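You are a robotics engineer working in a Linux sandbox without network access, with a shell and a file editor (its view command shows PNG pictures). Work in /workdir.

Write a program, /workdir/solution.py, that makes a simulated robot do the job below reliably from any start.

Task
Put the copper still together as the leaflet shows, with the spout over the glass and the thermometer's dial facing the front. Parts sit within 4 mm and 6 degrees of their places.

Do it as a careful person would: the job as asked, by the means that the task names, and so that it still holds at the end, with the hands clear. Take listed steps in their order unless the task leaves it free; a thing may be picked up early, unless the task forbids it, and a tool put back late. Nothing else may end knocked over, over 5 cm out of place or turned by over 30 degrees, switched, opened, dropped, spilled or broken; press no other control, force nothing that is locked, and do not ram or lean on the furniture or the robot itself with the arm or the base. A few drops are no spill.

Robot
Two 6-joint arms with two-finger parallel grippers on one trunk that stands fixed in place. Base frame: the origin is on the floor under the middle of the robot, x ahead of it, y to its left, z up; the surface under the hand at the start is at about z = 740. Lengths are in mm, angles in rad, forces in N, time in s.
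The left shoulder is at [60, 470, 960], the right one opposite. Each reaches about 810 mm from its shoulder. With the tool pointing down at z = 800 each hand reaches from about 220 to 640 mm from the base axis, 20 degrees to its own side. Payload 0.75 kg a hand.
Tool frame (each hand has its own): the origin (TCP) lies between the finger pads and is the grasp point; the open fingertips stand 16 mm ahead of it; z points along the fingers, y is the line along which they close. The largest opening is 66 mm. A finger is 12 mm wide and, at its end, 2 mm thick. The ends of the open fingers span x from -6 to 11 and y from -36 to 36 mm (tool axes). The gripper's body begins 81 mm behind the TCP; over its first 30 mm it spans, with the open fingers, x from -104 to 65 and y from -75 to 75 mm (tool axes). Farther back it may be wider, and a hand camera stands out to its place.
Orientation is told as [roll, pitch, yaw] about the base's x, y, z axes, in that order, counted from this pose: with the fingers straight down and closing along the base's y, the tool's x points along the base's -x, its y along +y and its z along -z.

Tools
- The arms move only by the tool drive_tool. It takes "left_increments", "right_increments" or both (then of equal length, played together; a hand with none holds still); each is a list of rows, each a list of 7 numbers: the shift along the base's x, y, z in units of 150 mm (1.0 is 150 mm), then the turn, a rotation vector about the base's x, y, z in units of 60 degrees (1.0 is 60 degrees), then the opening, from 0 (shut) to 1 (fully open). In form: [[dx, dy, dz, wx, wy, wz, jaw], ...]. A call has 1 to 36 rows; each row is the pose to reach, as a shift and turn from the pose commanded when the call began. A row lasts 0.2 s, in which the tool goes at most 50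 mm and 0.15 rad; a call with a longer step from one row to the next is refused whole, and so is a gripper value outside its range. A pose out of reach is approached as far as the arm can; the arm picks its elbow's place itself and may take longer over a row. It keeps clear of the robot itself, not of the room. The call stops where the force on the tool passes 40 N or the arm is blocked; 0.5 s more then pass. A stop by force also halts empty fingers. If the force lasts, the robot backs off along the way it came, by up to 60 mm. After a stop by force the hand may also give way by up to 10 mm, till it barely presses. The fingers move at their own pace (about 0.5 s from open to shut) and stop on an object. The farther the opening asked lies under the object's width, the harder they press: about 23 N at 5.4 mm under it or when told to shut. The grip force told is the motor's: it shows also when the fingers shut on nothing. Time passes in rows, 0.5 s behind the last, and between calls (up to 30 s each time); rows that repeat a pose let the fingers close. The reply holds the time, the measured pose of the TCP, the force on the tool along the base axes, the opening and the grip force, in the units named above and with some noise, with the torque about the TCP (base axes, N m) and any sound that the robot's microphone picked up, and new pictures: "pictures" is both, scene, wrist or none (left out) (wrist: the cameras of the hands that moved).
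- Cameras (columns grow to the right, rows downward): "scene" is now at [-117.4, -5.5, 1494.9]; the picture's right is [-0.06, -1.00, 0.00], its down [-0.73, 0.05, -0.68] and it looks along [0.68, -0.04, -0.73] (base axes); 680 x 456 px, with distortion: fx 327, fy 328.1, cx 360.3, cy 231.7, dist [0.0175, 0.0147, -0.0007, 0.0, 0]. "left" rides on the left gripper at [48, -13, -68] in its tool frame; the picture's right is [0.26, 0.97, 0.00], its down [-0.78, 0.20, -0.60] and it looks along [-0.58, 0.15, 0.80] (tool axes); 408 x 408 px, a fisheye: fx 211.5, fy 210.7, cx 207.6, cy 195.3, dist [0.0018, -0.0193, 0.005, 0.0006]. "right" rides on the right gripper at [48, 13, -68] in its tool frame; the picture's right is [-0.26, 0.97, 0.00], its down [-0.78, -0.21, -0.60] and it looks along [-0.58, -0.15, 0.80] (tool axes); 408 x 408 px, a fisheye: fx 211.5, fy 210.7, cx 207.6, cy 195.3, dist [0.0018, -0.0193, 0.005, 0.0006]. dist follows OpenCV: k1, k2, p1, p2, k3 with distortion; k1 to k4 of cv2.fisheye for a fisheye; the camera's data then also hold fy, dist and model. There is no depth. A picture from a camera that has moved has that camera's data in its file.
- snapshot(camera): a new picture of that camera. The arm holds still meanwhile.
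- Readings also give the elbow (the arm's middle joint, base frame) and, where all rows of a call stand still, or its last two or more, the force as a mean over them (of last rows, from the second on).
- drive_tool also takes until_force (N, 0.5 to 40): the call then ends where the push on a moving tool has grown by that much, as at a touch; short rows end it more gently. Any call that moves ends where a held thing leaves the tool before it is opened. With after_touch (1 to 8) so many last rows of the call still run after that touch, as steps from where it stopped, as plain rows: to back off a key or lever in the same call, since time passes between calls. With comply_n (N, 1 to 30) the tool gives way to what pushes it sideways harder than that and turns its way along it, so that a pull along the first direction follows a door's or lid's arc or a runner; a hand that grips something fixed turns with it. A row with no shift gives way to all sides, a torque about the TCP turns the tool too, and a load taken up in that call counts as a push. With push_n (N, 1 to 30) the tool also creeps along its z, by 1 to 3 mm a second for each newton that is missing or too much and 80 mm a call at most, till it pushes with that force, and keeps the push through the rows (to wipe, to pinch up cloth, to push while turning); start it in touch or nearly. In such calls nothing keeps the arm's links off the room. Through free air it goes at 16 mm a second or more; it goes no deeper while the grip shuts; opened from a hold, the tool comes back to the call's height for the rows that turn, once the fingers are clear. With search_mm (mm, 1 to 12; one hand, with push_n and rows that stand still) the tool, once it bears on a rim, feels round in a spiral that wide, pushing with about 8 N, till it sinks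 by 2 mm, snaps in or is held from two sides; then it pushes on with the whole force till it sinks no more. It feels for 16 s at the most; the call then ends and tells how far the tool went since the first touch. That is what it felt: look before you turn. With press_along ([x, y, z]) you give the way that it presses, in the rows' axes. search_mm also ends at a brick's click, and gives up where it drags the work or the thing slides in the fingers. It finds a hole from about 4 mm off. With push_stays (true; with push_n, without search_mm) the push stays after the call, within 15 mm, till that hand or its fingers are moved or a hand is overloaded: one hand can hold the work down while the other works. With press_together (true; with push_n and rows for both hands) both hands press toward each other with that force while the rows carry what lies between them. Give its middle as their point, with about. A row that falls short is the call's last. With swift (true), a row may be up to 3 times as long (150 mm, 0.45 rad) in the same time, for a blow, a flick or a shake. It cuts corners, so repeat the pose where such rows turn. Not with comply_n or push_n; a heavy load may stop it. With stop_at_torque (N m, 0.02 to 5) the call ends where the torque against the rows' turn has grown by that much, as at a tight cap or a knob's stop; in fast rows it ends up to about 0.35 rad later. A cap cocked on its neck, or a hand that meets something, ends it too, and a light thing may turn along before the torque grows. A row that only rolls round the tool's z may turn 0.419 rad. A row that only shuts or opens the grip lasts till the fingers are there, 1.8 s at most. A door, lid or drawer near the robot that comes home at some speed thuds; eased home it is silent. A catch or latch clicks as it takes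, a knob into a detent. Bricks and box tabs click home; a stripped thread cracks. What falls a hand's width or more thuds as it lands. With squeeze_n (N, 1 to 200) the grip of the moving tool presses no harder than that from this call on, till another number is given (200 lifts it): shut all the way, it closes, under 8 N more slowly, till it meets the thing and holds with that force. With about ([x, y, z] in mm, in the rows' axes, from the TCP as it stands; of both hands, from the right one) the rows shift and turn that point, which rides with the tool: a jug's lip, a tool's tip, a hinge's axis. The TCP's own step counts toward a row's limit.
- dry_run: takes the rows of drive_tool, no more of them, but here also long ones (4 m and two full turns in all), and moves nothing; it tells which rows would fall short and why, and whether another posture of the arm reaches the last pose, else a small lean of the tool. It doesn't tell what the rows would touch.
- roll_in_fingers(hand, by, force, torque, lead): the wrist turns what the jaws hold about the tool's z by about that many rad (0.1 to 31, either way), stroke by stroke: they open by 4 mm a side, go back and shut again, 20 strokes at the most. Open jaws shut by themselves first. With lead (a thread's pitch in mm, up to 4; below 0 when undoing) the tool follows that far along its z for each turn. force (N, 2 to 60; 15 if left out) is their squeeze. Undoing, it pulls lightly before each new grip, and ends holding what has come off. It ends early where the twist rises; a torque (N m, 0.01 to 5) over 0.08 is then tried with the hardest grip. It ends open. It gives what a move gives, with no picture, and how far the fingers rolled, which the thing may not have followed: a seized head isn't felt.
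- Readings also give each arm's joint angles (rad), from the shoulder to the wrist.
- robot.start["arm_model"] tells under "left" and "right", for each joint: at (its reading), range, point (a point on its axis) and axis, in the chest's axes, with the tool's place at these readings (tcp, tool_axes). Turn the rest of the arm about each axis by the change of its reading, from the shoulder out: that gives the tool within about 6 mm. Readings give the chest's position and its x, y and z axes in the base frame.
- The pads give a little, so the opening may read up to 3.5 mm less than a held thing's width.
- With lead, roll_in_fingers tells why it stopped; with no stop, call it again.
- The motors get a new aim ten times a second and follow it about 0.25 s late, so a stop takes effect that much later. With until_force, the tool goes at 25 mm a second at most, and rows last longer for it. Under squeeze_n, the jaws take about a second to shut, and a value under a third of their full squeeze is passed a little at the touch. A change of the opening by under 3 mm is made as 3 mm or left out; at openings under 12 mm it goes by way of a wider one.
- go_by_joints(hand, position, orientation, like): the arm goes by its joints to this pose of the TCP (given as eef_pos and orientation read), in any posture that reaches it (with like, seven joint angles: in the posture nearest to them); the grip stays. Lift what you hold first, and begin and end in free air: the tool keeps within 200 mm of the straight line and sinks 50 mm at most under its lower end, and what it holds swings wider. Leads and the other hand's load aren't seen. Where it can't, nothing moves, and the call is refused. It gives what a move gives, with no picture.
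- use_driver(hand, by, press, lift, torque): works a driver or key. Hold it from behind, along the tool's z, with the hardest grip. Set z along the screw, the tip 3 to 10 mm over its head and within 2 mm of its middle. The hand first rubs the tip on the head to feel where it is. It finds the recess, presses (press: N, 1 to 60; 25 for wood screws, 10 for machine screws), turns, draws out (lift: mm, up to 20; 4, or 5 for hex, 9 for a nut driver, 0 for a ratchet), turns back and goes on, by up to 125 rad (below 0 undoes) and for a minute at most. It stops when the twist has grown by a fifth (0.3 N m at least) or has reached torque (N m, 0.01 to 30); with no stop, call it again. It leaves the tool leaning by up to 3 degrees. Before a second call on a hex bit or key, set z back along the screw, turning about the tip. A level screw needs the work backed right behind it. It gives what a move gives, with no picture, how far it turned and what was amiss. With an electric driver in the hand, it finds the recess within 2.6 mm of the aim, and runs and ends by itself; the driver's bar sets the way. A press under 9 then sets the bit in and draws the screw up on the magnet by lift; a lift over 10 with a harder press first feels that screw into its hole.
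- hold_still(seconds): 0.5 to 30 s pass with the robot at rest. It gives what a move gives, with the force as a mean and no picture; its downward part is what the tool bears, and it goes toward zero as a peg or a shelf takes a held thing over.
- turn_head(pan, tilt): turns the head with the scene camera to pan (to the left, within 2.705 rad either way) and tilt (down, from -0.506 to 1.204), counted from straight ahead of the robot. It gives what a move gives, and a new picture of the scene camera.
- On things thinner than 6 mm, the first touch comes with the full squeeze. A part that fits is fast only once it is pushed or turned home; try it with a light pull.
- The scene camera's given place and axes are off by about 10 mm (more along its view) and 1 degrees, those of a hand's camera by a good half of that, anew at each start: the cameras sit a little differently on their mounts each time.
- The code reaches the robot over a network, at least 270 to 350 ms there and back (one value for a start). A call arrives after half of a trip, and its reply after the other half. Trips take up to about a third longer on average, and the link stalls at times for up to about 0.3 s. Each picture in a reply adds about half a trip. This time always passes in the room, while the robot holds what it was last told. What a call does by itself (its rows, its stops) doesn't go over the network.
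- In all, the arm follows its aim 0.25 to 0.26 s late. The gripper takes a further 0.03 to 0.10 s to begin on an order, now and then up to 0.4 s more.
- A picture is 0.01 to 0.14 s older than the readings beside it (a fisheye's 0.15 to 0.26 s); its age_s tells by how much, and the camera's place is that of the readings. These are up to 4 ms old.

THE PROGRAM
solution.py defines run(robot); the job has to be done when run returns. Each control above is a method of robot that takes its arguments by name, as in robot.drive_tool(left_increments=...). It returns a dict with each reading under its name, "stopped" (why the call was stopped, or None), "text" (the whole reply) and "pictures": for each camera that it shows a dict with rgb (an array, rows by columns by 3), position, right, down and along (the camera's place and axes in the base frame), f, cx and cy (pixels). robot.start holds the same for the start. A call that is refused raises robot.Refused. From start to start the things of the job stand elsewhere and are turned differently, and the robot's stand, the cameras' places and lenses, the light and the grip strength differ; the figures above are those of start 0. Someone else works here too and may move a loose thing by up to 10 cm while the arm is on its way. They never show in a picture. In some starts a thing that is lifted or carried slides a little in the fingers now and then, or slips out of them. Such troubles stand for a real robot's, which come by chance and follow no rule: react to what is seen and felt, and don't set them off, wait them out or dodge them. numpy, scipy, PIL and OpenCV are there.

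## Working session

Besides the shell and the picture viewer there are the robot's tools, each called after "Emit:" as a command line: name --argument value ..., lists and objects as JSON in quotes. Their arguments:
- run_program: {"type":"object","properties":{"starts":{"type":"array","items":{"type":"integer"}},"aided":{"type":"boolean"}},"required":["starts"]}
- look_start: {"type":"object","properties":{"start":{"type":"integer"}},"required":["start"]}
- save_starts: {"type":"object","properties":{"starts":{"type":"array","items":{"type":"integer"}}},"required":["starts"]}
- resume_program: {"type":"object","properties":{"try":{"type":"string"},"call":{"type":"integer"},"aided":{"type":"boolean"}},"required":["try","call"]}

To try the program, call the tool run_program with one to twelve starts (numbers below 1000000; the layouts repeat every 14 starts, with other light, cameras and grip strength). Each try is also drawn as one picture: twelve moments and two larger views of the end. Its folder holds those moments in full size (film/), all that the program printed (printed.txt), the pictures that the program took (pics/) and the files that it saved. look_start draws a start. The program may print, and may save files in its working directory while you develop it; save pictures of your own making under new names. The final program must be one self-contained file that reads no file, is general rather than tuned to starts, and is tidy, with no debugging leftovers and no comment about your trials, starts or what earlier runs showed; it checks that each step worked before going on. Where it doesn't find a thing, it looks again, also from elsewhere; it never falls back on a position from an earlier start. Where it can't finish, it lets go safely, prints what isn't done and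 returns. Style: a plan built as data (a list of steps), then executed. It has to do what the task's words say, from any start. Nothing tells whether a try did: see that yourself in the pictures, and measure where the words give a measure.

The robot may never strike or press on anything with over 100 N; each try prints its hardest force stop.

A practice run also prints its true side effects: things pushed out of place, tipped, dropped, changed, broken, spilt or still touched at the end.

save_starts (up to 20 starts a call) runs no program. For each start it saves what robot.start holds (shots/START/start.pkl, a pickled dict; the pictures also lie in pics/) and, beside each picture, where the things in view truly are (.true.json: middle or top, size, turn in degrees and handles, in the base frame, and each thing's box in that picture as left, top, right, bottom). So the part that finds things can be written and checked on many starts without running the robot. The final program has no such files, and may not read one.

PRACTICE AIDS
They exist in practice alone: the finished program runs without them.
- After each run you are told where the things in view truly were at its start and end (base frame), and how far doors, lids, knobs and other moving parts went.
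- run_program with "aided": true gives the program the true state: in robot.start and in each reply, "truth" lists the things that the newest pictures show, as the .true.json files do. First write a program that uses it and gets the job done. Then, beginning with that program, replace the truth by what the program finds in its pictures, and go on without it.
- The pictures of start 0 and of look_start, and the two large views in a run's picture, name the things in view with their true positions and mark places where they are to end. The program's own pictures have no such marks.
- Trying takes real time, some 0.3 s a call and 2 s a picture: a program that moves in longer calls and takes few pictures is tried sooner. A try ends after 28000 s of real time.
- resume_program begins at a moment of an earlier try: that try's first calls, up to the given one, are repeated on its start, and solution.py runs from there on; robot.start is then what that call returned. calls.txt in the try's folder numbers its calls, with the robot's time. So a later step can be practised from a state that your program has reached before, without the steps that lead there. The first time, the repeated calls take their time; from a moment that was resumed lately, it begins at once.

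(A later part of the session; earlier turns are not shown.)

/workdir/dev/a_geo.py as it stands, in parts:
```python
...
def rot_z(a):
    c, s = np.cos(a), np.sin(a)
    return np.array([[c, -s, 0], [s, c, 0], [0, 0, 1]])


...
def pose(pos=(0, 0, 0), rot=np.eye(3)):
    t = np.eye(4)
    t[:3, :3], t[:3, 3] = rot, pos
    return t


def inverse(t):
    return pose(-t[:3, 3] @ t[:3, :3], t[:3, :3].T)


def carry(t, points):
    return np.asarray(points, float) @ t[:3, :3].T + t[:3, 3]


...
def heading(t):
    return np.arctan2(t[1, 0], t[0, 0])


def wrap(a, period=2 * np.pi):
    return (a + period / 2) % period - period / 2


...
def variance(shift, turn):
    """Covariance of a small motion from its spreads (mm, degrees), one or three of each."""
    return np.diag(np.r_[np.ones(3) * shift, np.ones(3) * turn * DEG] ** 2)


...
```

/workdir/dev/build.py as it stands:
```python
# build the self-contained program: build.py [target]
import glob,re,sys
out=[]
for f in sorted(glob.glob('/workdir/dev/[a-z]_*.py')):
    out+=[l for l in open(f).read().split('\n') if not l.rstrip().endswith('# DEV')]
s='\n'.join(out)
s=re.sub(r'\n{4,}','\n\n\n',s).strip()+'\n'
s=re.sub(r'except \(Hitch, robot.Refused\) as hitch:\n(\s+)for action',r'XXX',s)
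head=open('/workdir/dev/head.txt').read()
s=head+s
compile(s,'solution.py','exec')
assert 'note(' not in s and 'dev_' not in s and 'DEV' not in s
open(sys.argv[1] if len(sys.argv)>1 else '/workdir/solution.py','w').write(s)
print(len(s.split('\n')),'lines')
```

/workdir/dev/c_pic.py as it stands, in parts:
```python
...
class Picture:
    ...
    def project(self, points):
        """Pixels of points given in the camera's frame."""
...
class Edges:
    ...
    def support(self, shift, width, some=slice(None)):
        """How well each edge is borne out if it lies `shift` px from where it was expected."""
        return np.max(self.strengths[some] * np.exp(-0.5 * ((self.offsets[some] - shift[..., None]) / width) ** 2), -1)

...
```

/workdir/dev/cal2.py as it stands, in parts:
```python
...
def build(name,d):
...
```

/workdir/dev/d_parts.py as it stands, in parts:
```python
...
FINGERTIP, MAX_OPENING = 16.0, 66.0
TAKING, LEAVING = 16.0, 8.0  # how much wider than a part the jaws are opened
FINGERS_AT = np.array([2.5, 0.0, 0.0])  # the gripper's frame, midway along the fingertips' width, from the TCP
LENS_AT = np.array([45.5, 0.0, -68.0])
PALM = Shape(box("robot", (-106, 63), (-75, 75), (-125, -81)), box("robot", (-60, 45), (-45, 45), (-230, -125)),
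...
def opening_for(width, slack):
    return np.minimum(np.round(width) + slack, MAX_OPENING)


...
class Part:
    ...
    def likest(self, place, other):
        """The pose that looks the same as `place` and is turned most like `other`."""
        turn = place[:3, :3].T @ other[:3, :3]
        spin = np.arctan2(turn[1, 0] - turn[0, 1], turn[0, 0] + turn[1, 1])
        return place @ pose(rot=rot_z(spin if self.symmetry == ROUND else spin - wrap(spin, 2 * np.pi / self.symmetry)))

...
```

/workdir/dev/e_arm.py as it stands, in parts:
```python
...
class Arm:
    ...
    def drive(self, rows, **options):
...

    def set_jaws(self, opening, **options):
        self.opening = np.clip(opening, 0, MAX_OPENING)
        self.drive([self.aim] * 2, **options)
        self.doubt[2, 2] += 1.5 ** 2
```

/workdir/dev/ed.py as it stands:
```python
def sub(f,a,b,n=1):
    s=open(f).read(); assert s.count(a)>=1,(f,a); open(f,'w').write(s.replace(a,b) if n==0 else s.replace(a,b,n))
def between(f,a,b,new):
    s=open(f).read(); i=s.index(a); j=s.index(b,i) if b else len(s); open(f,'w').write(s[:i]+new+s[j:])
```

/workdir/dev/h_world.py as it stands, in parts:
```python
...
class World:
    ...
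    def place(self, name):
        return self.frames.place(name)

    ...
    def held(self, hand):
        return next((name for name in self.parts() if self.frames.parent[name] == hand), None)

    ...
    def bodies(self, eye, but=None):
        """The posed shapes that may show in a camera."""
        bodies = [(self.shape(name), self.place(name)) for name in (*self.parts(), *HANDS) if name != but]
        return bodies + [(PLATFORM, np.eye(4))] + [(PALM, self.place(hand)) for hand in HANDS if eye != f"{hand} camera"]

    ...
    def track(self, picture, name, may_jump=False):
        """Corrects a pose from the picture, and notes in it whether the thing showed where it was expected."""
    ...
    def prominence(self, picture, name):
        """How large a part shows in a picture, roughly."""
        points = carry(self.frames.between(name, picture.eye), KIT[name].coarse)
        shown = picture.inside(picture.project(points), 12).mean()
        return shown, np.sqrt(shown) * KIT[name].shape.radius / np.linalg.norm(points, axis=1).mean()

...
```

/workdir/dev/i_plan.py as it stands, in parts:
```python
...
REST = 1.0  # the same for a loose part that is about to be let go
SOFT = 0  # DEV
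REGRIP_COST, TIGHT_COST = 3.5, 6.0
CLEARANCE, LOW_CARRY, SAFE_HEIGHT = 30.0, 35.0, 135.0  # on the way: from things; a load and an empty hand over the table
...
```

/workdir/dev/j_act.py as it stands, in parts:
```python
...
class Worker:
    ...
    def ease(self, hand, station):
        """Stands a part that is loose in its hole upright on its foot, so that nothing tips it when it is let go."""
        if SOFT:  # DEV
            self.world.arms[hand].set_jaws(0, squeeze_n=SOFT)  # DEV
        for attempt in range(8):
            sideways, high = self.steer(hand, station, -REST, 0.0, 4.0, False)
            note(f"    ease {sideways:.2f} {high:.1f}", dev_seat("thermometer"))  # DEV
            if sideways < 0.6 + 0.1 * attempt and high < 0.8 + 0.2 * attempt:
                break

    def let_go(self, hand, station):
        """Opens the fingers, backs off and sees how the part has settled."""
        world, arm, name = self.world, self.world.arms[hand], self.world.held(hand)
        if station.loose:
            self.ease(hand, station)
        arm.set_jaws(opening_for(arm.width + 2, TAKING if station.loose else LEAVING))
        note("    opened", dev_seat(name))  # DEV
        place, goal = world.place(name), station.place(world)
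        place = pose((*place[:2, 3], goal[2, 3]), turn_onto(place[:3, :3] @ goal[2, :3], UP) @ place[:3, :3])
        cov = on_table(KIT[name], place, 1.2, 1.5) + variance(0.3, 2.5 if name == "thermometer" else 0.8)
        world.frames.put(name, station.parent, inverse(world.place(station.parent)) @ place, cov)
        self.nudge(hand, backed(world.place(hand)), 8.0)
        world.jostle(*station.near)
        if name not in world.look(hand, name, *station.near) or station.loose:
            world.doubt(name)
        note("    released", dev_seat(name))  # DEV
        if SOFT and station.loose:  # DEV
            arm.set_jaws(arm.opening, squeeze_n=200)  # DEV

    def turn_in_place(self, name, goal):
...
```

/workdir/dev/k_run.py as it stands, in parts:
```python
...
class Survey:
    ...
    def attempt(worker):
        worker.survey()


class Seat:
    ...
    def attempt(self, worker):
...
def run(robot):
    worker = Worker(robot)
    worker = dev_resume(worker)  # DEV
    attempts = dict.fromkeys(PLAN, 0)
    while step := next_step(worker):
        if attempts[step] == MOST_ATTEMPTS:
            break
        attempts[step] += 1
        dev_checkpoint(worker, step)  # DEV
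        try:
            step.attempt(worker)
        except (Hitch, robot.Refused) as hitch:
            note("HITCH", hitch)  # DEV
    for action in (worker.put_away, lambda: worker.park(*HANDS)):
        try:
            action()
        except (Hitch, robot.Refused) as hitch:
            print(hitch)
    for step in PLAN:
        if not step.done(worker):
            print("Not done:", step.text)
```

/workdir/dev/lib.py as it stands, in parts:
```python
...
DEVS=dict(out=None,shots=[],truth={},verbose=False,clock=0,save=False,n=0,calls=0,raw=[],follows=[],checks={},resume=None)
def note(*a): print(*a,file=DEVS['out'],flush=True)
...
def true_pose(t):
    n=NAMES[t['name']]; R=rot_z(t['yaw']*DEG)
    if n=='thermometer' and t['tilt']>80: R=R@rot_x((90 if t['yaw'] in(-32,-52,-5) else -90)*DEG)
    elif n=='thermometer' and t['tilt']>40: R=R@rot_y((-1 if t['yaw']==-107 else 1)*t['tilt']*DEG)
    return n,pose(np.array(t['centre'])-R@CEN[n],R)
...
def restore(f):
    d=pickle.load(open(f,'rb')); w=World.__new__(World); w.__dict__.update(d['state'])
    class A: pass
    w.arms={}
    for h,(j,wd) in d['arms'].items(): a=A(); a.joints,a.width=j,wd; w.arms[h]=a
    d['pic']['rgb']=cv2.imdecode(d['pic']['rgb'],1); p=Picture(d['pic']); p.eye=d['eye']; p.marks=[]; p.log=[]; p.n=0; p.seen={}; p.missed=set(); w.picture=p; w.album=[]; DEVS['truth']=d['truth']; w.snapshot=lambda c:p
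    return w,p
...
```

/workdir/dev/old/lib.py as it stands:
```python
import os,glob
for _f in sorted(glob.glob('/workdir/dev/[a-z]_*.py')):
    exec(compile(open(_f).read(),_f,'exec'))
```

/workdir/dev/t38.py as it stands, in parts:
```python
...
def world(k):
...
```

```bash
cd /workdir/dev
cat > /tmp/e.py <<'E'
from ed import *
sub('e_arm.py','''    def set_jaws(self, opening, **options):
        self.opening = np.clip(opening, 0, MAX_OPENING)
        self.drive([self.aim] * 2, **options)''','''    def set_jaws(self, opening, squeeze=FULL_SQUEEZE):
        self.opening = np.clip(opening, 0, MAX_OPENING)
        self.drive([self.aim] * 2, squeeze_n=squeeze)''')
sub('d_parts.py','''TAKING, LEAVING = 16.0, 8.0  # how much wider than a part the jaws are opened
''','''TAKING, LEAVING = 16.0, 8.0  # how much wider than a part the jaws are opened
FULL_SQUEEZE, LIGHT_SQUEEZE = 200, 3
''')
sub('i_plan.py','SOFT = 0  # DEV\n','')
sub('j_act.py','''        if SOFT:  # DEV
            self.world.arms[hand].set_jaws(0, squeeze_n=SOFT)  # DEV
''','''        self.world.arms[hand].set_jaws(0, LIGHT_SQUEEZE)
''')
sub('j_act.py','''        if station.loose:
            self.ease(hand, station)
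        arm.set_jaws(opening_for(arm.width + 2, TAKING if station.loose else LEAVING))
''','''        if station.loose:
            self.ease(hand, station)
            arm.set_jaws(opening_for(arm.width + 2, TAKING), LIGHT_SQUEEZE)
        else:
            arm.set_jaws(opening_for(arm.width + 2, LEAVING))
''')
sub('j_act.py','''        if SOFT and station.loose:  # DEV
            arm.set_jaws(arm.opening, squeeze_n=200)  # DEV
''','')
sub('k_run.py','''        try:
            step.attempt(worker)
        except (Hitch, robot.Refused) as hitch:
            note("HITCH", hitch)  # DEV
''','''        try:
            step.attempt(worker)
        except (Hitch, robot.Refused) as hitch:
            note("HITCH", hitch)  # DEV
            print(f"While trying to {step.text}: {hitch}")
''')
sub('build.py',"s=re.sub(r'except \\(Hitch, robot.Refused\\) as hitch:\\n(\\s+)for action',r'XXX',s)\n",'')
E
PYTHONPATH=. python /tmp/e.py; python build.py /tmp/sol.py; head -30 /tmp/sol.py; grep -n "bucket\|STEP" ../runs/021_start81/out.txt | grep -n "" | sed -n 1,60p | cut -c1-170
```

```text
2260 lines
"""Puts the copper still together as its leaflet shows.

The parts are found by fitting models of their shapes to the edges in the pictures. One Kalman filter keeps the poses
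of the parts, the cameras and the arms' errors. PLAN, at the end of the file, lists the steps; each is tried until the
pictures show that it is done.
"""

import functools
import itertools

import cv2
import numpy as np
from scipy.interpolate import CubicSpline
from scipy.ndimage import distance_transform_edt
from scipy.spatial import ConvexHull
from scipy.spatial.transform import Rotation

DEG = np.pi / 180
UP = np.array([0.0, 0.0, 1.0])
TABLE_Z = 740.0
HANDS = ("left", "right")


# ---------------------------------------------------------------- rigid motions


def unit(v):
    v = np.asarray(v, float)
    return v / (np.linalg.norm(v, axis=-1, keepdims=True) + 1e-12)

1:1:STEP c0 t0 find the base and the parts unsure: ['base', 'pot', 'bucket', 'head', 'holder', 'burner', 'glass', 'trivet', 'pipe', 'thermometer']
2:9:STEP c23 t56 put the burner in its place unsure: ['base', 'pot', 'bucket', 'head', 'holder', 'burner', 'glass', 'trivet', 'pipe', 'thermometer']
3:14:   #10 c31 r righ 0.72/0.3 buck 0.73/1.4~ hold 0.66/0.1 pipe 0.86/0.4 bucket [-11.7 -12.    0.2] yaw -51.7 tilt 0.0/0
4:15:    confirm bucket: seen True moved 1.2 0.0 settled False [-11.7 -12.    0.2] yaw -51.7 tilt 0.0/0
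5:16:   #11 c34 l left 0.85/0.4 buck 0.76/1.8~ hold 0.86/0.3 pipe 0.86/0.6 bucket [-12.7 -11.2   0.3] yaw -51.7 tilt 0.0/0
6:17:    confirm bucket: seen True moved 1.2 0.1 settled False [-12.7 -11.2   0.3] yaw -51.7 tilt 0.0/0
7:18:   #12 c37 r righ 0.81/0.3 pipe 0.75/0.6 buck 0.72/0.8~ hold 0.68/0.8 pot 0.55/1.1~ bucket [-13.2 -11.7   0.3] yaw -51.2 tilt 0.0/0
8:19:    confirm bucket: seen True moved 0.9 52.7 settled True [-3.   3.4  0.1] yaw 1.0 tilt 0.0/0
9:20:   #13 c39 r righ 0.89/0.3 base 0.64/0.6 buck 0.79/1.2 hold 0.66/0.4 pipe 0.90/0.4 pot 0.56/0.5 bucket [-3.7  3.7  0.2] yaw 0.7 tilt 0.0/0
10:21:    confirm bucket: seen True moved 0.8 0.3 settled True [-3.7  3.7  0.2] yaw 0.7 tilt 0.0/0
11:74:STEP c101 t316 put the trivet in its place unsure: []
12:95:STEP c122 t362 put the pot in its place unsure: []
13:118:STEP c144 t403 put the head in its place unsure: []
14:141:STEP c166 t448 put the glass in its place unsure: []
15:164:  check bucket 275.7 -72.2 mm tilt 0.1 turn 66.2 true [-10.2 267.2   0.5] yaw 66 tilt 0
16:165:STEP c186 t497 put the bucket in its place unsure: []
17:166:  check bucket 275.7 -72.2 mm tilt 0.1 turn 66.2 true [-10.2 267.2   0.5] yaw 66 tilt 0
18:167:  plan bucket: right cost 1.0 (direct 1.0) width 21.2 swivel 0 tilt 32
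19:168:   #74 c190 r righ 0.93/0.5 base 0.80/0.5 hold 0.45/0.1~ buck 0.81/0.8 glas 0.80/0.3 bucket [-3.4  1.9  0.3] yaw 0.5 tilt 0.0/0
20:170:   #75 c192 r righ 0.93/0.5 base 0.74/0.4 buck 0.80/0.7 bucket [-3.4  1.9  0.3] yaw 0.5 tilt 0.0/0
21:172:   #76 c194 r righ 0.91/0.5 buck 0.84/0.4 base 0.74/0.2 bucket [-3.4  2.   0.3] yaw 0.5 tilt 0.0/0
22:175:   #77 c197 r buck 0.82/0.6 base 0.71/0.1 HOLD! 0.00/0.0 bucket [-4.5  1.6  0.7] yaw 0.3 tilt 1.3/1
23:177:   #78 c200 r buck 0.71/1.8~ base 0.90/0.7 pot 0.74/0.2~ hold 0.84/0.7 pipe 0.94/0.8 glas 0.81/0.1 bucket [-10.4  -0.5   1. ] yaw -15.7 tilt 0.8/2
24:178:   #79 c202 r buck 0.74/1.1~ base 0.92/0.5 pot 0.77/0.3~ hold 0.87/0.3 HEAD! 0.01/0.0 glas 0.83/0.3 pipe 0.92/0.3 bucket [-10.   -0.9   0.6] yaw -15.3 tilt 0.6/1
25:180:   #80 c204 r buck 0.75/0.8~ base 0.97/0.2 pot 0.76/0.2~ hold 0.89/0.4 HEAD! 0.00/0.0 glas 0.85/0.4 pipe 0.95/0.3 bucket [-10.2  -1.1   0.6] yaw -16.1 tilt 0.5/1
26:182:   #81 c206 r buck 0.75/0.6~ base 0.95/0.3 pot 0.76/0.2~ hold 0.89/0.2 HEAD! 0.00/0.0 glas 0.83/0.3 bucket [-10.   -1.3   1.2] yaw -15.9 tilt 0.6/1
27:184:   #82 c208 r buck 0.74/0.4~ base 0.89/0.4 pot 0.84/0.3~ hold 0.88/0.4 HEAD! 0.00/0.0 glas 0.87/0.2 bucket [-10.   -1.1   1. ] yaw -15.9 tilt 0.3/1
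28:186:   #83 c210 r buck 0.71/0.7~ base 0.90/0.3 pot 0.75/0.3~ hold 0.92/0.2 HEAD! 0.00/0.0 glas 0.84/0.2 bucket [-9.2 -1.3  1. ] yaw -15.6 tilt 0.5/0
29:189:   #84 c213 r righ 0.89/0.5 base 0.91/0.2 buck 0.70/0.9~ pot 0.63/0.3~ hold 0.87/0.3 head 0.73/0.7 triv 0.35/0.0 pipe 0.93/0.4 glas 0.87/0.3 bucket [-9.7 -1.   0.9
30:192:STEP c213 t551 put the pipe in its place unsure: []
31:238:STEP c260 t626 put the head in its place unsure: []
32:256:STEP c279 t672 put the pipe in its place unsure: []
33:288:STEP c310 t725 put the head in its place unsure: []
34:296:STEP c315 t740 put the thermometer in its place unsure: []
35:324:STEP c340 t785 put the thermometer in its place unsure: ['thermometer']
36:358:STEP c367 t830 put the pipe in its place unsure: ['thermometer']
37:370:STEP c376 t855 put the thermometer in its place unsure: []
38:412:STEP c406 t899 put the pipe in its place unsure: ['thermometer']
39:424:STEP c418 t938 put the thermometer in its place unsure: []
40:446:STEP c436 t965 put the thermometer in its place unsure: ['thermometer']
41:484:STEP c467 t1015 put the pipe in its place unsure: ['thermometer']
42:496:STEP c476 t1038 put the thermometer in its place unsure: []
43:523:STEP c498 t1072 put the thermometer in its place unsure: ['thermometer']
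44:569:STEP c533 t1126 put the pipe in its place unsure: ['thermometer']
45:582:STEP c546 t1171 put the thermometer in its place unsure: []
46:600:STEP c562 t1194 put the thermometer in its place unsure: ['thermometer']
47:607:STEP c567 t1204 check the whole still unsure: []
48:618:  check bucket 1.3 0.2 mm tilt 0.3 turn 0.2 true [56.   0.2 72.5] yaw 16 tilt 0
49:650:EXP (1, 3) true [-53.8  -1.  280. ] yaw 1 tilt 4 est [-0.4  1.2] 1.3 yaw -1.8 [-1.4  1.6] 2.1 yaw 0.4 bucket  16 tilt 0
50:695:EXP (3, 3) true [-52.6  -0.3 280. ] yaw 0 tilt 6 est [1.4 3.3] 3.6 yaw -0.1 [0.7 3.4] 3.4 yaw -0.1 bucket  16 tilt 0
51:735:EXP (-1, 0) true [-53.1  -2.2 280. ] yaw 0 tilt 5 est [-0.   4.6] 4.6 yaw -1.2 [1. 2.] 2.3 yaw -0.8 bucket  16 tilt 0
52:763:EXP (1, 0) true [-55.1  -1.7 280. ] yaw -1 tilt 6 est [-2.4  2. ] 3.1 yaw -3.8 [-5.7  3.3] 6.6 yaw -1.5 bucket  16 tilt 0
53:786:EXP (1, 3) true [-53.8  -1.  280. ] yaw -2 tilt 3 est [-3.4  0.8] 3.5 yaw -3.0 [-1.7  1.8] 2.5 yaw -2.0 bucket  16 tilt 0
54:812:EXP (3, 3) true [-53.8  -1.  280. ] yaw 1 tilt 4 est [-1.4  1.5] 2.1 yaw 1.7 [-1.4  1.8] 2.3 yaw 1.6 bucket  16 tilt 0
55:856:EXP (-1, 0) true [-55.1  -1.7 280. ] yaw -9 tilt 7 est [-1.6  6. ] 6.2 yaw -4.7 [-6.7  6.1] 9.1 yaw -4.5 bucket  16 tilt 0
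```

```bash
cd /workdir/dev; cat g_find.py | sed -n 1,110p; cat t38.py t42.py
```

```text
# ---------------------------------------------------------------- searching the table

TABLE_DEPTH, TABLE_WIDTH = (235.0, 900.0), 1360
GRID_STEPS = np.stack(np.mgrid[-4:5, -4:5], -1).reshape(-1, 2)
POLL_SHIFTS = np.stack(np.mgrid[-13.5:14:1.5, -13.5:14:1.5, 0:1], -1).reshape(-1, 3)


def likelihood(tones, material):
    distance = np.sum(((tones - TONES[material]) / TONE_SPREADS[material]) ** 2, -1)
    return (1 + distance / 8) ** -5.5 / np.prod(TONE_SPREADS[material])


def table_tone(picture, camera, bodies):
    """The most common tone where the table should show bare."""
    x, y = np.mgrid[250:760:17, -560:561:20].reshape(2, -1)
    points = np.c_[x, y, np.full(len(x), TABLE_Z)]
    pixels = picture.project(carry(inverse(camera), points))
    bare = picture.inside(pixels, 8) & np.isinf(cast_all(bodies, camera[:3, 3], unit(points - camera[:3, 3]))[0])
    tones = tone(picture.sample(pixels[bare]) if bare.sum() > 20 else picture.rgb[::12, ::12].reshape(-1, 3))
    tones = tones[tones[:, 0] > np.percentile(tones[:, 0], 90) - 1.5]
    return np.median(tones, 0)


def table_corners(picture, camera):
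    """The low and the high corner of the table's top."""
    strip = np.array([[350.0, -1000.0], [600.0, 1000.0]])
    bare = (Chart(picture, camera, [], strip, strip, TABLE_Z, 5).bare > 0.05).mean(0)
    low = strip[0, 1] + 5 * np.argmax(np.convolve(bare, np.ones(TABLE_WIDTH // 5), "valid"))
    return np.c_[TABLE_DEPTH, (low + 20, low + TABLE_WIDTH - 20)]


class Chart:
    """A picture laid flat on a level plane, with the odds for each material against what is known to be there."""

    def __init__(self, picture, camera, bodies, table, area, height, cell):
        self.eye, self.corner, self.height, self.cell = camera[:3, 3], area[0], height, cell
        x, y = np.meshgrid(*(np.arange(low, high, cell) for low, high in area.T), indexing="ij")
        self.pixels = picture.project(carry(inverse(camera), np.stack([x, y, np.full(x.shape, height)], -1)))
        self.tones = tone(picture.sample(self.pixels, cv2.GaussianBlur(picture.rgb, (0, 0), 0.6)))
        self.tones -= table_tone(picture, camera, bodies)
        self.bare = 0.85 * likelihood(self.tones, MATERIAL["table"]) + 0.15 * likelihood(self.tones, MATERIAL["shadow"])
        self.covered = np.zeros(x.shape, bool)
        for shape, place in bodies:
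            mask = self.mask(carry(place, shape.faces))
            materials = range(len(LOOKS)) if MATERIAL["paper"] in shape.paint else np.unique(shape.paint)
            self.bare[mask] += 2 * sum(likelihood(self.tones[mask], material) for material in materials)
            self.covered |= mask
        (x0, y0), (x1, y1) = table
        top = np.array([[(x0, y0, TABLE_Z), (x1, y0, TABLE_Z), (x1, y1, TABLE_Z), (x0, y1, TABLE_Z)]])
        self.open = picture.inside(self.pixels) & self.mask(top)

    def cells(self, points):
        scale = (self.eye[2] - self.height) / np.maximum(self.eye[2] - points[..., 2:], 5)
        flat = self.eye[:2] + (points[..., :2] - self.eye[:2]) * scale
        return np.round((flat - self.corner) / self.cell).astype(int)

    def mask(self, faces):
        image = np.zeros(self.bare.shape, np.uint8)
        for face in self.cells(faces[np.any(faces[..., 2] < self.eye[2] - 5, 1)]):
            cv2.fillConvexPoly(image, face[:, ::-1].astype(np.int32), 1)
        return cv2.dilate(image, np.ones((3, 3))) > 0

    def odds(self, material):
        odds = np.log((likelihood(self.tones, material) + 0.012) / (self.bare + 0.012))
        return np.clip(odds, np.where(self.covered, -0.3, -1), 3) * self.open

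    def stamp(self, part, place):
        """The cells that a part covers and the material that shows in each."""
        points = carry(place, part.cloud)
        order = np.argsort(-points[:, 2])
        cells = self.cells(points[order])
        first = np.unique(cells @ [1 << 16, 1], return_index=True)[1]
        return cells[first], part.paint[order[first]]

    def blurred(self, image, radius):
        return cv2.GaussianBlur(image, (0, 0), radius / self.cell)

    def roundness(self, picture):
        """How much edges of all directions gather round each cell."""
        free = self.open & ~self.covered
        layers = [picture.sample(self.pixels, cv2.GaussianBlur(layer.astype(np.float32), (0, 0), 1))[..., 0] for layer in picture.ridges]
        return np.min([self.blurred((layer - np.sum(layer * free) / (free.sum() + 1)) * free, 10) for layer in layers], 0)

    def spots(self, heat, radius, count, refuted):
        """The hottest places, about that far apart, but for those that are known to be wrong."""
        found = []
        for i, j in self.cells(np.reshape(refuted, (-1, 3))):
            cv2.circle(heat, (int(j), int(i)), int(radius / self.cell), 0, -1)
        while len(found) < count and heat.max() > 0:
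            i, j = np.unravel_index(np.argmax(heat), heat.shape)
            found.append(self.corner + self.cell * np.array([i, j]))
            cv2.circle(heat, (int(j), int(i)), int(1.2 * radius / self.cell), 0, -1)
        return found


class Search:
    """Scores poses of a part on the table by how well its colours fit a picture."""

    def __init__(self, picture, camera, bodies, table, part, area, height):
        self.part, self.radius = part, part.shape.radius
        self.chart = Chart(picture, camera, bodies, table, area + [[-self.radius], [self.radius]],
                           height, np.clip(self.radius / 25, 1.5, 5.0))
        self.odds = np.zeros((len(LOOKS), *self.chart.open.shape), np.float32)
        for material in np.unique(part.paint):
            self.odds[material] = self.chart.odds(material)

    def slide(self, place, reach):
        """The best score and pose within about `reach` mm of a pose."""
# offline feasibility of all steps in all layouts, from true poses
from lib import *
import sys,json
class R:
    def __init__(s,k): s.start=pickle.load(open(f'../shots/{k}/start.pkl','rb'))
def layout(k):
    T={}
    for f in glob.glob(f'../shots/{k}/pics/*.true.json'):
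        d=json.load(open(f)); d=d if isinstance(d,list) else d.get('things',d)
        for t in d: T[t['name']]=t
    for r in sorted(glob.glob('../runs/01[4-9]_*')+glob.glob('../runs/02*')):
        if int(r.split('start')[1])%14==k:
            for f in sorted(glob.glob(r+'/w00[1-9].pkl')):
                for t in pickle.load(open(f,'rb'))['truth'].values(): T.setdefault(t['name'],t)
    return T
def world(k):
    w=World(R(k)); T=layout(k)
    for t in T.values():
        if t['name'] in NAMES: n,P=true_pose(t)
        elif 'leaflet' in t['name']: n='leaflet'; P=pose((*t['centre'][:2],TABLE_Z),rot_z((t['yaw']+90)*DEG))@pose((-62,0,0))
        else: continue
        w.frames.put(n,None,P,variance(1,1)); w.trust[n]=SURE
    if 'holder' not in w.trust: w.frames.put('holder',None,w.place('pipe')@inverse(PERCHES['pipe']),variance(1,1)); w.trust['holder']=SURE
    return w
if __name__=='__main__':
  DEVS['out']=open('/dev/null','w')
  import lib,io
  for k in map(int,sys.argv[1:]):
    w=world(k); line=[]; t=time.time()
    for s in PLAN[1:-1]:
        if s.name not in w.trust: line.append(s.name+' ?'); continue
        DEVS['out']=io.StringIO(); g=s.goals[0]; m=Moves(w,s.name,s.goals+[g.turned(a,REGRIP_COST+abs(a)) for a in np.arange(-150,181,30)*DEG if g.loose and a],lambda:table_stations(w,s.name)); c=m.first_grip(); o=DEVS['out'].getvalue().split()
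        if c is None: line.append('BLOCKER '+str(m.blocker()))
        line.append(f"{s.name[:4]} {o[2][0]} {o[4]}"+('' if o[4]==o[6][:-1] else '*')+f" w{float(o[8]):.0f} t{o[-1]}")
        w.frames.put(s.name,'base',s.goals[0].local,variance(1,1))
    print(k,'|'.join(line),f'{time.time()-t:.0f}s',flush=True)
from lib import *
import sys
DEVS['out']=sys.stdout
w,p=restore('/workdir/runs/019_start68/w104.pkl')
step=PLAN[8]; goal=step.goals[0]
turned=[goal.turned(a, REGRIP_COST + abs(a)) for a in np.arange(-150, 181, 30) * DEG if a]
print('thermo',w.place('thermometer')[:3,3],'well',goal.place(w)[:3,3],heading(goal.place(w))/DEG,'holder',w.place('holder')[:3,3])
m=Moves(w,'thermometer',[goal]+turned,lambda:table_stations(w,'thermometer'))
sw,st=m.start_costs()
print('start min',st.min((1,2)),'finite',np.isfinite(st).sum(),'direct min',m.direct.min(1))
s,v,o=m.detours
print('values',np.sort(v)[:10],len(s), [x.local[:2,3] for x in s[::12]])
print('onward',o.min(1))
for k in np.argsort((st+o).min(0).ravel())[:6]:
    h,i=divmod(k,len(m.grips)); print(h,i,m.widths[i],st[:,h,i],o[h,i],m.drawbacks[i])
for k in np.argsort(st.min(0).ravel())[:6]:
    h,i=divmod(k,len(m.grips)); print(h,i,m.widths[i],st[:,h,i],o[h,i],m.drawbacks[i])
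```

```bash
cd /workdir/dev; cat > t43.py <<'E'
# turn evidence at the true turn and at wrong turns
from lib import *
import sys
DEVS['out']=open('/dev/null','w')
def votes(fit):
    e=fit.edges; lever=np.cross(e.points-fit.at[:3,3],e.pull)@fit.at[:3,2]/np.linalg.norm(e.pull,axis=1)
    px=P.project(carry(inverse(cam)@fit.place@inverse(fit.at),e.points)); s=e.support(np.sum((px-e.pixels)*e.normal,1),1.)
    t=np.abs(lever)>12
    return np.sum(s[t]-GOOD_SUPPORT),t.sum()
rng=np.random.default_rng(0)
fs=[f for r in sys.argv[2:] for f in sorted(glob.glob(f'../runs/{r}/w*.pkl'))[8:110]]
rng.shuffle(fs); name=sys.argv[1]; n=0
for f in fs:
    w,P=restore(f)
    if not P.fisheye or w.trust.get(name)!=SURE or name not in DEVS['truth']: continue
    sh,size=w.prominence(P,name)
    if size<0.25 or sh<0.7: continue
    T=true_pose(DEVS['truth'][name])[1]
    if T[2,2]<.99 or DEVS['truth'][name]['tilt']>3: continue
    h=P.eye.split()[0]; w.track(P,w.held(h) or h); 
    f0=w.fit(P,name,variance(1.5,2))
    if f0.support<.5: continue
    cam=w.place(P.eye); oth=w.bodies(P.eye,name); pl=KIT[name].likest(f0.place,T); e=wrap(heading(pl)-heading(T))
    t=time.time(); res=[]
    for a in np.arange(0,360/KIT[name].symmetry,8):
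        ft=Fit(P,cam,KIT[name].shape,oth,pl@pose(rot=rot_z(a*DEG-e)),variance(.3,(.4,.4,4)))
        if ft.count: res.append((abs(wrap(heading(ft.place)-heading(T),2*np.pi/KIT[name].symmetry))/DEG,*votes(ft),ft.shows_turn))
    res=np.array(res); good=res[res[:,0]<4]; bad=res[res[:,0]>=6]; k=np.argmax(bad[:,1])
    print(f[12:],'held' if w.frames.parent[name] in HANDS else w.frames.parent[name],f'size {size:.2f} true',good[np.argmax(good[:,1])][1:] if len(good) else None,'wrong',bad[k,:3],f'{bad[:,3].mean():.2f} {time.time()-t:.1f}s')
    n+=1
    if n>=24: break
E
(python t43.py bucket '021_*' > /tmp/a.txt &  python t43.py pot '021_*' > /tmp/b.txt; wait); cat /tmp/a.txt /tmp/b.txt
```

```text
start71/w014.pkl None size 0.30 true [11. 21.  1.] wrong [24.  0.  0.] 0.00 0.7s
start71/w022.pkl None size 0.30 true [14.6 23.   1. ] wrong [117.4   2.1   4. ] 0.05 0.6s
start71/w020.pkl None size 0.29 true [11. 19.  1.] wrong [24.  0.  0.] 0.02 0.6s
start74/w017.pkl None size 0.36 true [0. 0. 0.] wrong [77.7  0.7  4. ] 0.05 0.9s
start71/w021.pkl None size 0.27 true [ 9.2 19.   1. ] wrong [49.2  1.5  3. ] 0.02 0.5s
start71/w023.pkl None size 0.33 true [10.1 18.   1. ] wrong [40.  0.  0.] 0.00 0.4s
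start74/w044.pkl None size 0.38 true [45.6 92.   1. ] wrong [ 32.1 -19.1  89. ] 0.00 0.9s
start74/w045.pkl None size 0.48 true [38.1 93.   1. ] wrong [ 32.5 -18.1  71. ] 0.00 1.2s
start74/w047.pkl held size 0.55 true [26.2 82.   1. ] wrong [ 59.7 -17.9  73. ] 0.00 0.9s
start74/w052.pkl held size 0.55 true [29.4 83.   1. ] wrong [ 33.5 -16.7  66. ] 0.00 1.1s
start74/w035.pkl None size 0.29 true [-1.3  4.   0. ] wrong [8. 0. 0.] 0.00 0.3s
start74/w048.pkl held size 0.55 true [28.3 83.   1. ] wrong [ 33.2 -16.1  66. ] 0.00 1.1s
start74/w034.pkl None size 0.31 true [ 6.3 22.   1. ] wrong [32.  0.  0.] 0.00 0.4s
start74/w049.pkl held size 0.55 true [28.2 84.   1. ] wrong [ 32.9 -16.2  67. ] 0.00 1.1s
start74/w053.pkl held size 0.55 true [30.6 85.   1. ] wrong [ 32.7 -17.7  67. ] 0.00 1.1s
start74/w013.pkl None size 0.28 true [42.3 87.   1. ] wrong [84.9  1.6 18. ] 0.06 0.7s
start74/w046.pkl None size 0.55 true [28.3 92.   1. ] wrong [ 15.4 -18.5  79. ] 0.00 1.2s
start74/w054.pkl base size 0.46 true [35.2 85.   1. ] wrong [ 34.8 -18.9  75. ] 0.00 1.2s
start74/w033.pkl None size 0.29 true [ 8.4 43.   1. ] wrong [41.9 -2.1 12. ] 0.00 0.5s
start74/w050.pkl held size 0.55 true [30.9 84.   1. ] wrong [ 32.4 -16.   65. ] 0.00 1.2s
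start74/w051.pkl held size 0.55 true [29.5 85.   1. ] wrong [ 32.6 -18.2  67. ] 0.00 1.2s
start74/w036.pkl None size 0.31 true [ 3.2 17.   1. ] wrong [24.  0.  0.] 0.00 0.4s
start71/w016.pkl None size 0.35 true [10.9 64.   1. ] wrong [ 15.1 -10.5  57. ] 0.00 0.8s
```

```bash
cd /workdir/dev; wc -l /tmp/a.txt /tmp/b.txt; for d in ../runs/02*; do echo $d $(ls $d/w*.pkl 2>/dev/null | wc -l); done; df -h /workdir | tail -1; du -sh ../runs
```

```text
   6 /tmp/a.txt
  17 /tmp/b.txt
  23 total
../runs/020_start59 152
../runs/021_start71 49
../runs/021_start74 252
../runs/021_start76 217
../runs/021_start77 248
../runs/021_start78 269
../runs/021_start80 244
../runs/021_start81 327
../runs/021_start83 221
/dev/vda        252G  7.4G   74G  10% /
5.9G	../runs
```

```bash
cd /workdir/dev; sed -i 's/^fs=.*/fs=[f for r in glob.glob("..\/runs\/"+sys.argv[2]) for f in sorted(glob.glob(f"{r}\/w*.pkl"))[8:130]]/; s/n>=24/n>=30/' t43.py; (python t43.py bucket '021_*' > /tmp/a.txt &  python t43.py pot '021_*' > /tmp/b.txt; wait); cut -c6- /tmp/a.txt | sed 's/.pkl//; s/size //'; echo;  cut -c6- /tmp/b.txt| sed 's/.pkl//; s/size //' | head -20
```

```text
80/w096 held 0.57 true [ 9.2 14.   1. ] wrong [96.5  2.1  4. ] 0.11 1.3s
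83/w081 None 0.56 true [0. 0. 0.] wrong [86.1  0.6  2. ] 0.05 0.9s
78/w107 base 0.26 true [0. 0. 0.] wrong [36.2  0.6  5. ] 0.05 1.0s
80/w129 base 0.28 true [0. 0. 0.] wrong [143.8   1.4  10. ] 0.07 1.1s
78/w096 base 0.27 true [0. 0. 0.] wrong [161.    0.7   8. ] 0.09 1.0s
74/w090 base 0.32 true [0. 0. 0.] wrong [176.    5.8  17. ] 0.07 1.0s
78/w121 base 0.26 true [ 5.6 11.   1. ] wrong [8.6 1.6 4. ] 0.07 0.9s
81/w103 base 0.34 true [0. 0. 0.] wrong [128.    0.1   1. ] 0.05 1.5s
78/w103 base 0.29 true [0. 0. 0.] wrong [37.1  3.5  7. ] 0.05 1.1s
80/w110 base 0.28 true [0. 0. 0.] wrong [15.6  1.8  3. ] 0.09 1.0s
77/w045 None 0.26 true [0. 0. 0.] wrong [56.4  1.9  3. ] 0.02 0.9s
80/w120 base 0.28 true [0. 0. 0.] wrong [137.8   5.5  25. ] 0.14 1.1s
77/w015 None 0.30 true [12.2 25.   1. ] wrong [48.  0.  0.] 0.00 0.6s
77/w038 None 0.34 true [10.1 18.   1. ] wrong [120.1   0.7   1. ] 0.02 0.6s
81/w040 None 0.29 true [11.2 17.   1. ] wrong [112.   0.   0.] 0.00 0.6s
80/w084 None 0.29 true [4.4 9.  1. ] wrong [6.2 0.9 5. ] 0.02 0.5s
80/w126 base 0.30 true [0. 0. 0.] wrong [21.6  1.6  4. ] 0.05 1.0s
76/w128 base 0.40 true [ 9.4 19.   1. ] wrong [127.3   1.5   3. ] 0.02 0.9s
76/w083 held 0.58 true [5.9 9.  1. ] wrong [23.1  1.7  3. ] 0.21 1.2s
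74/w017 None 0.36 true [0. 0. 0.] wrong [77.7  0.7  4. ] 0.05 0.8s
77/w110 base 0.41 true [0. 0. 0.] wrong [46.6  1.   2. ] 0.07 0.8s
81/w096 base 0.33 true [0. 0. 0.] wrong [65.2  0.5  1. ] 0.05 1.4s
83/w076 None 0.30 true [ 6.3 34.   1. ] wrong [79.8  1.8  3. ] 0.02 0.8s
83/w109 base 0.25 true [0. 0. 0.] wrong [80.5  1.3  2. ] 0.05 0.9s
78/w034 None 0.25 true [0. 0. 0.] wrong [84.5  2.3  6. ] 0.05 0.8s
81/w083 held 0.53 true [ 3.6 14.   1. ] wrong [63.1  2.3  6. ] 0.16 1.1s
77/w105 base 0.33 true [0. 0. 0.] wrong [157.9   5.7  14. ] 0.11 1.2s
76/w065 None 0.34 true [0. 0. 0.] wrong [72.   0.7  1. ] 0.02 0.9s
78/w109 base 0.26 true [ 6.4 12.   1. ] wrong [104.2   2.6   4. ] 0.09 0.9s
74/w078 held 0.54 true [ 2.9 13.   1. ] wrong [23.7  1.   3. ] 0.10 1.1s

80/w096 base 0.34 true [0. 0. 0.] wrong [35.9  0.4  4. ] 0.10 0.6s
77/w090 base 0.30 true [ 2.3 28.   1. ] wrong [13.  3. 33.] 0.10 0.4s
74/w045 None 0.48 true [38.1 93.   1. ] wrong [ 32.5 -18.1  71. ] 0.00 1.2s
80/w052 held 0.62 true [32.4 68.   1. ] wrong [ 13.2 -10.9  66. ] 0.00 1.0s
74/w090 base 0.29 true [ 5.8 12.   1. ] wrong [31.9 -1.9 35. ] 0.00 0.9s
81/w103 base 0.36 true [18.8 97.   1. ] wrong [ 34.5 -17.5  70. ] 0.00 1.5s
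77/w067 None 0.62 true [23.3 73.   1. ] wrong [ 24.4 -11.7  57. ] 0.00 0.9s
77/w111 base 0.33 true [ 49.6 111.    1. ] wrong [30.8 -3.4 53. ] 0.00 0.8s
81/w070 base 0.30 true [ 3.8 32.   0. ] wrong [16.8  4.4 24. ] 0.05 0.5s
81/w091 base 0.34 true [ 9.4 92.   1. ] wrong [36.8 -9.5 68. ] 0.00 1.3s
83/w114 base 0.27 true [0.4 1.  1. ] wrong [40.4  0.7 10. ] 0.10 0.7s
80/w110 base 0.27 true [35.8 86.   1. ] wrong [66.2  1.1  6. ] 0.22 0.9s
76/w052 held 0.54 true [10. 92.  1.] wrong [ 11.9 -22.1  94. ] 0.00 1.3s
83/w055 held 0.57 true [15. 90.  1.] wrong [ 32.4 -15.3  77. ] 0.00 1.3s
78/w049 held 0.56 true [24.4 92.   1. ] wrong [ 31.7 -16.1  79. ] 0.00 1.0s
83/w064 base 0.41 true [31.2 82.   1. ] wrong [ 29.1 -18.1  68. ] 0.00 1.3s
80/w017 None 0.32 true [17.9 48.   1. ] wrong [14.1 -2.2 38. ] 0.00 0.6s
76/w083 base 0.37 true [ 2.2 14.   1. ] wrong [40.1  1.4  8. ] 0.05 0.8s
78/w051 base 0.45 true [23.9 96.   1. ] wrong [ 33.6 -16.4  78. ] 0.00 1.1s
77/w110 base 0.30 true [18.7 65.   1. ] wrong [ 25.8 -12.7  62. ] 0.00 0.8s
```

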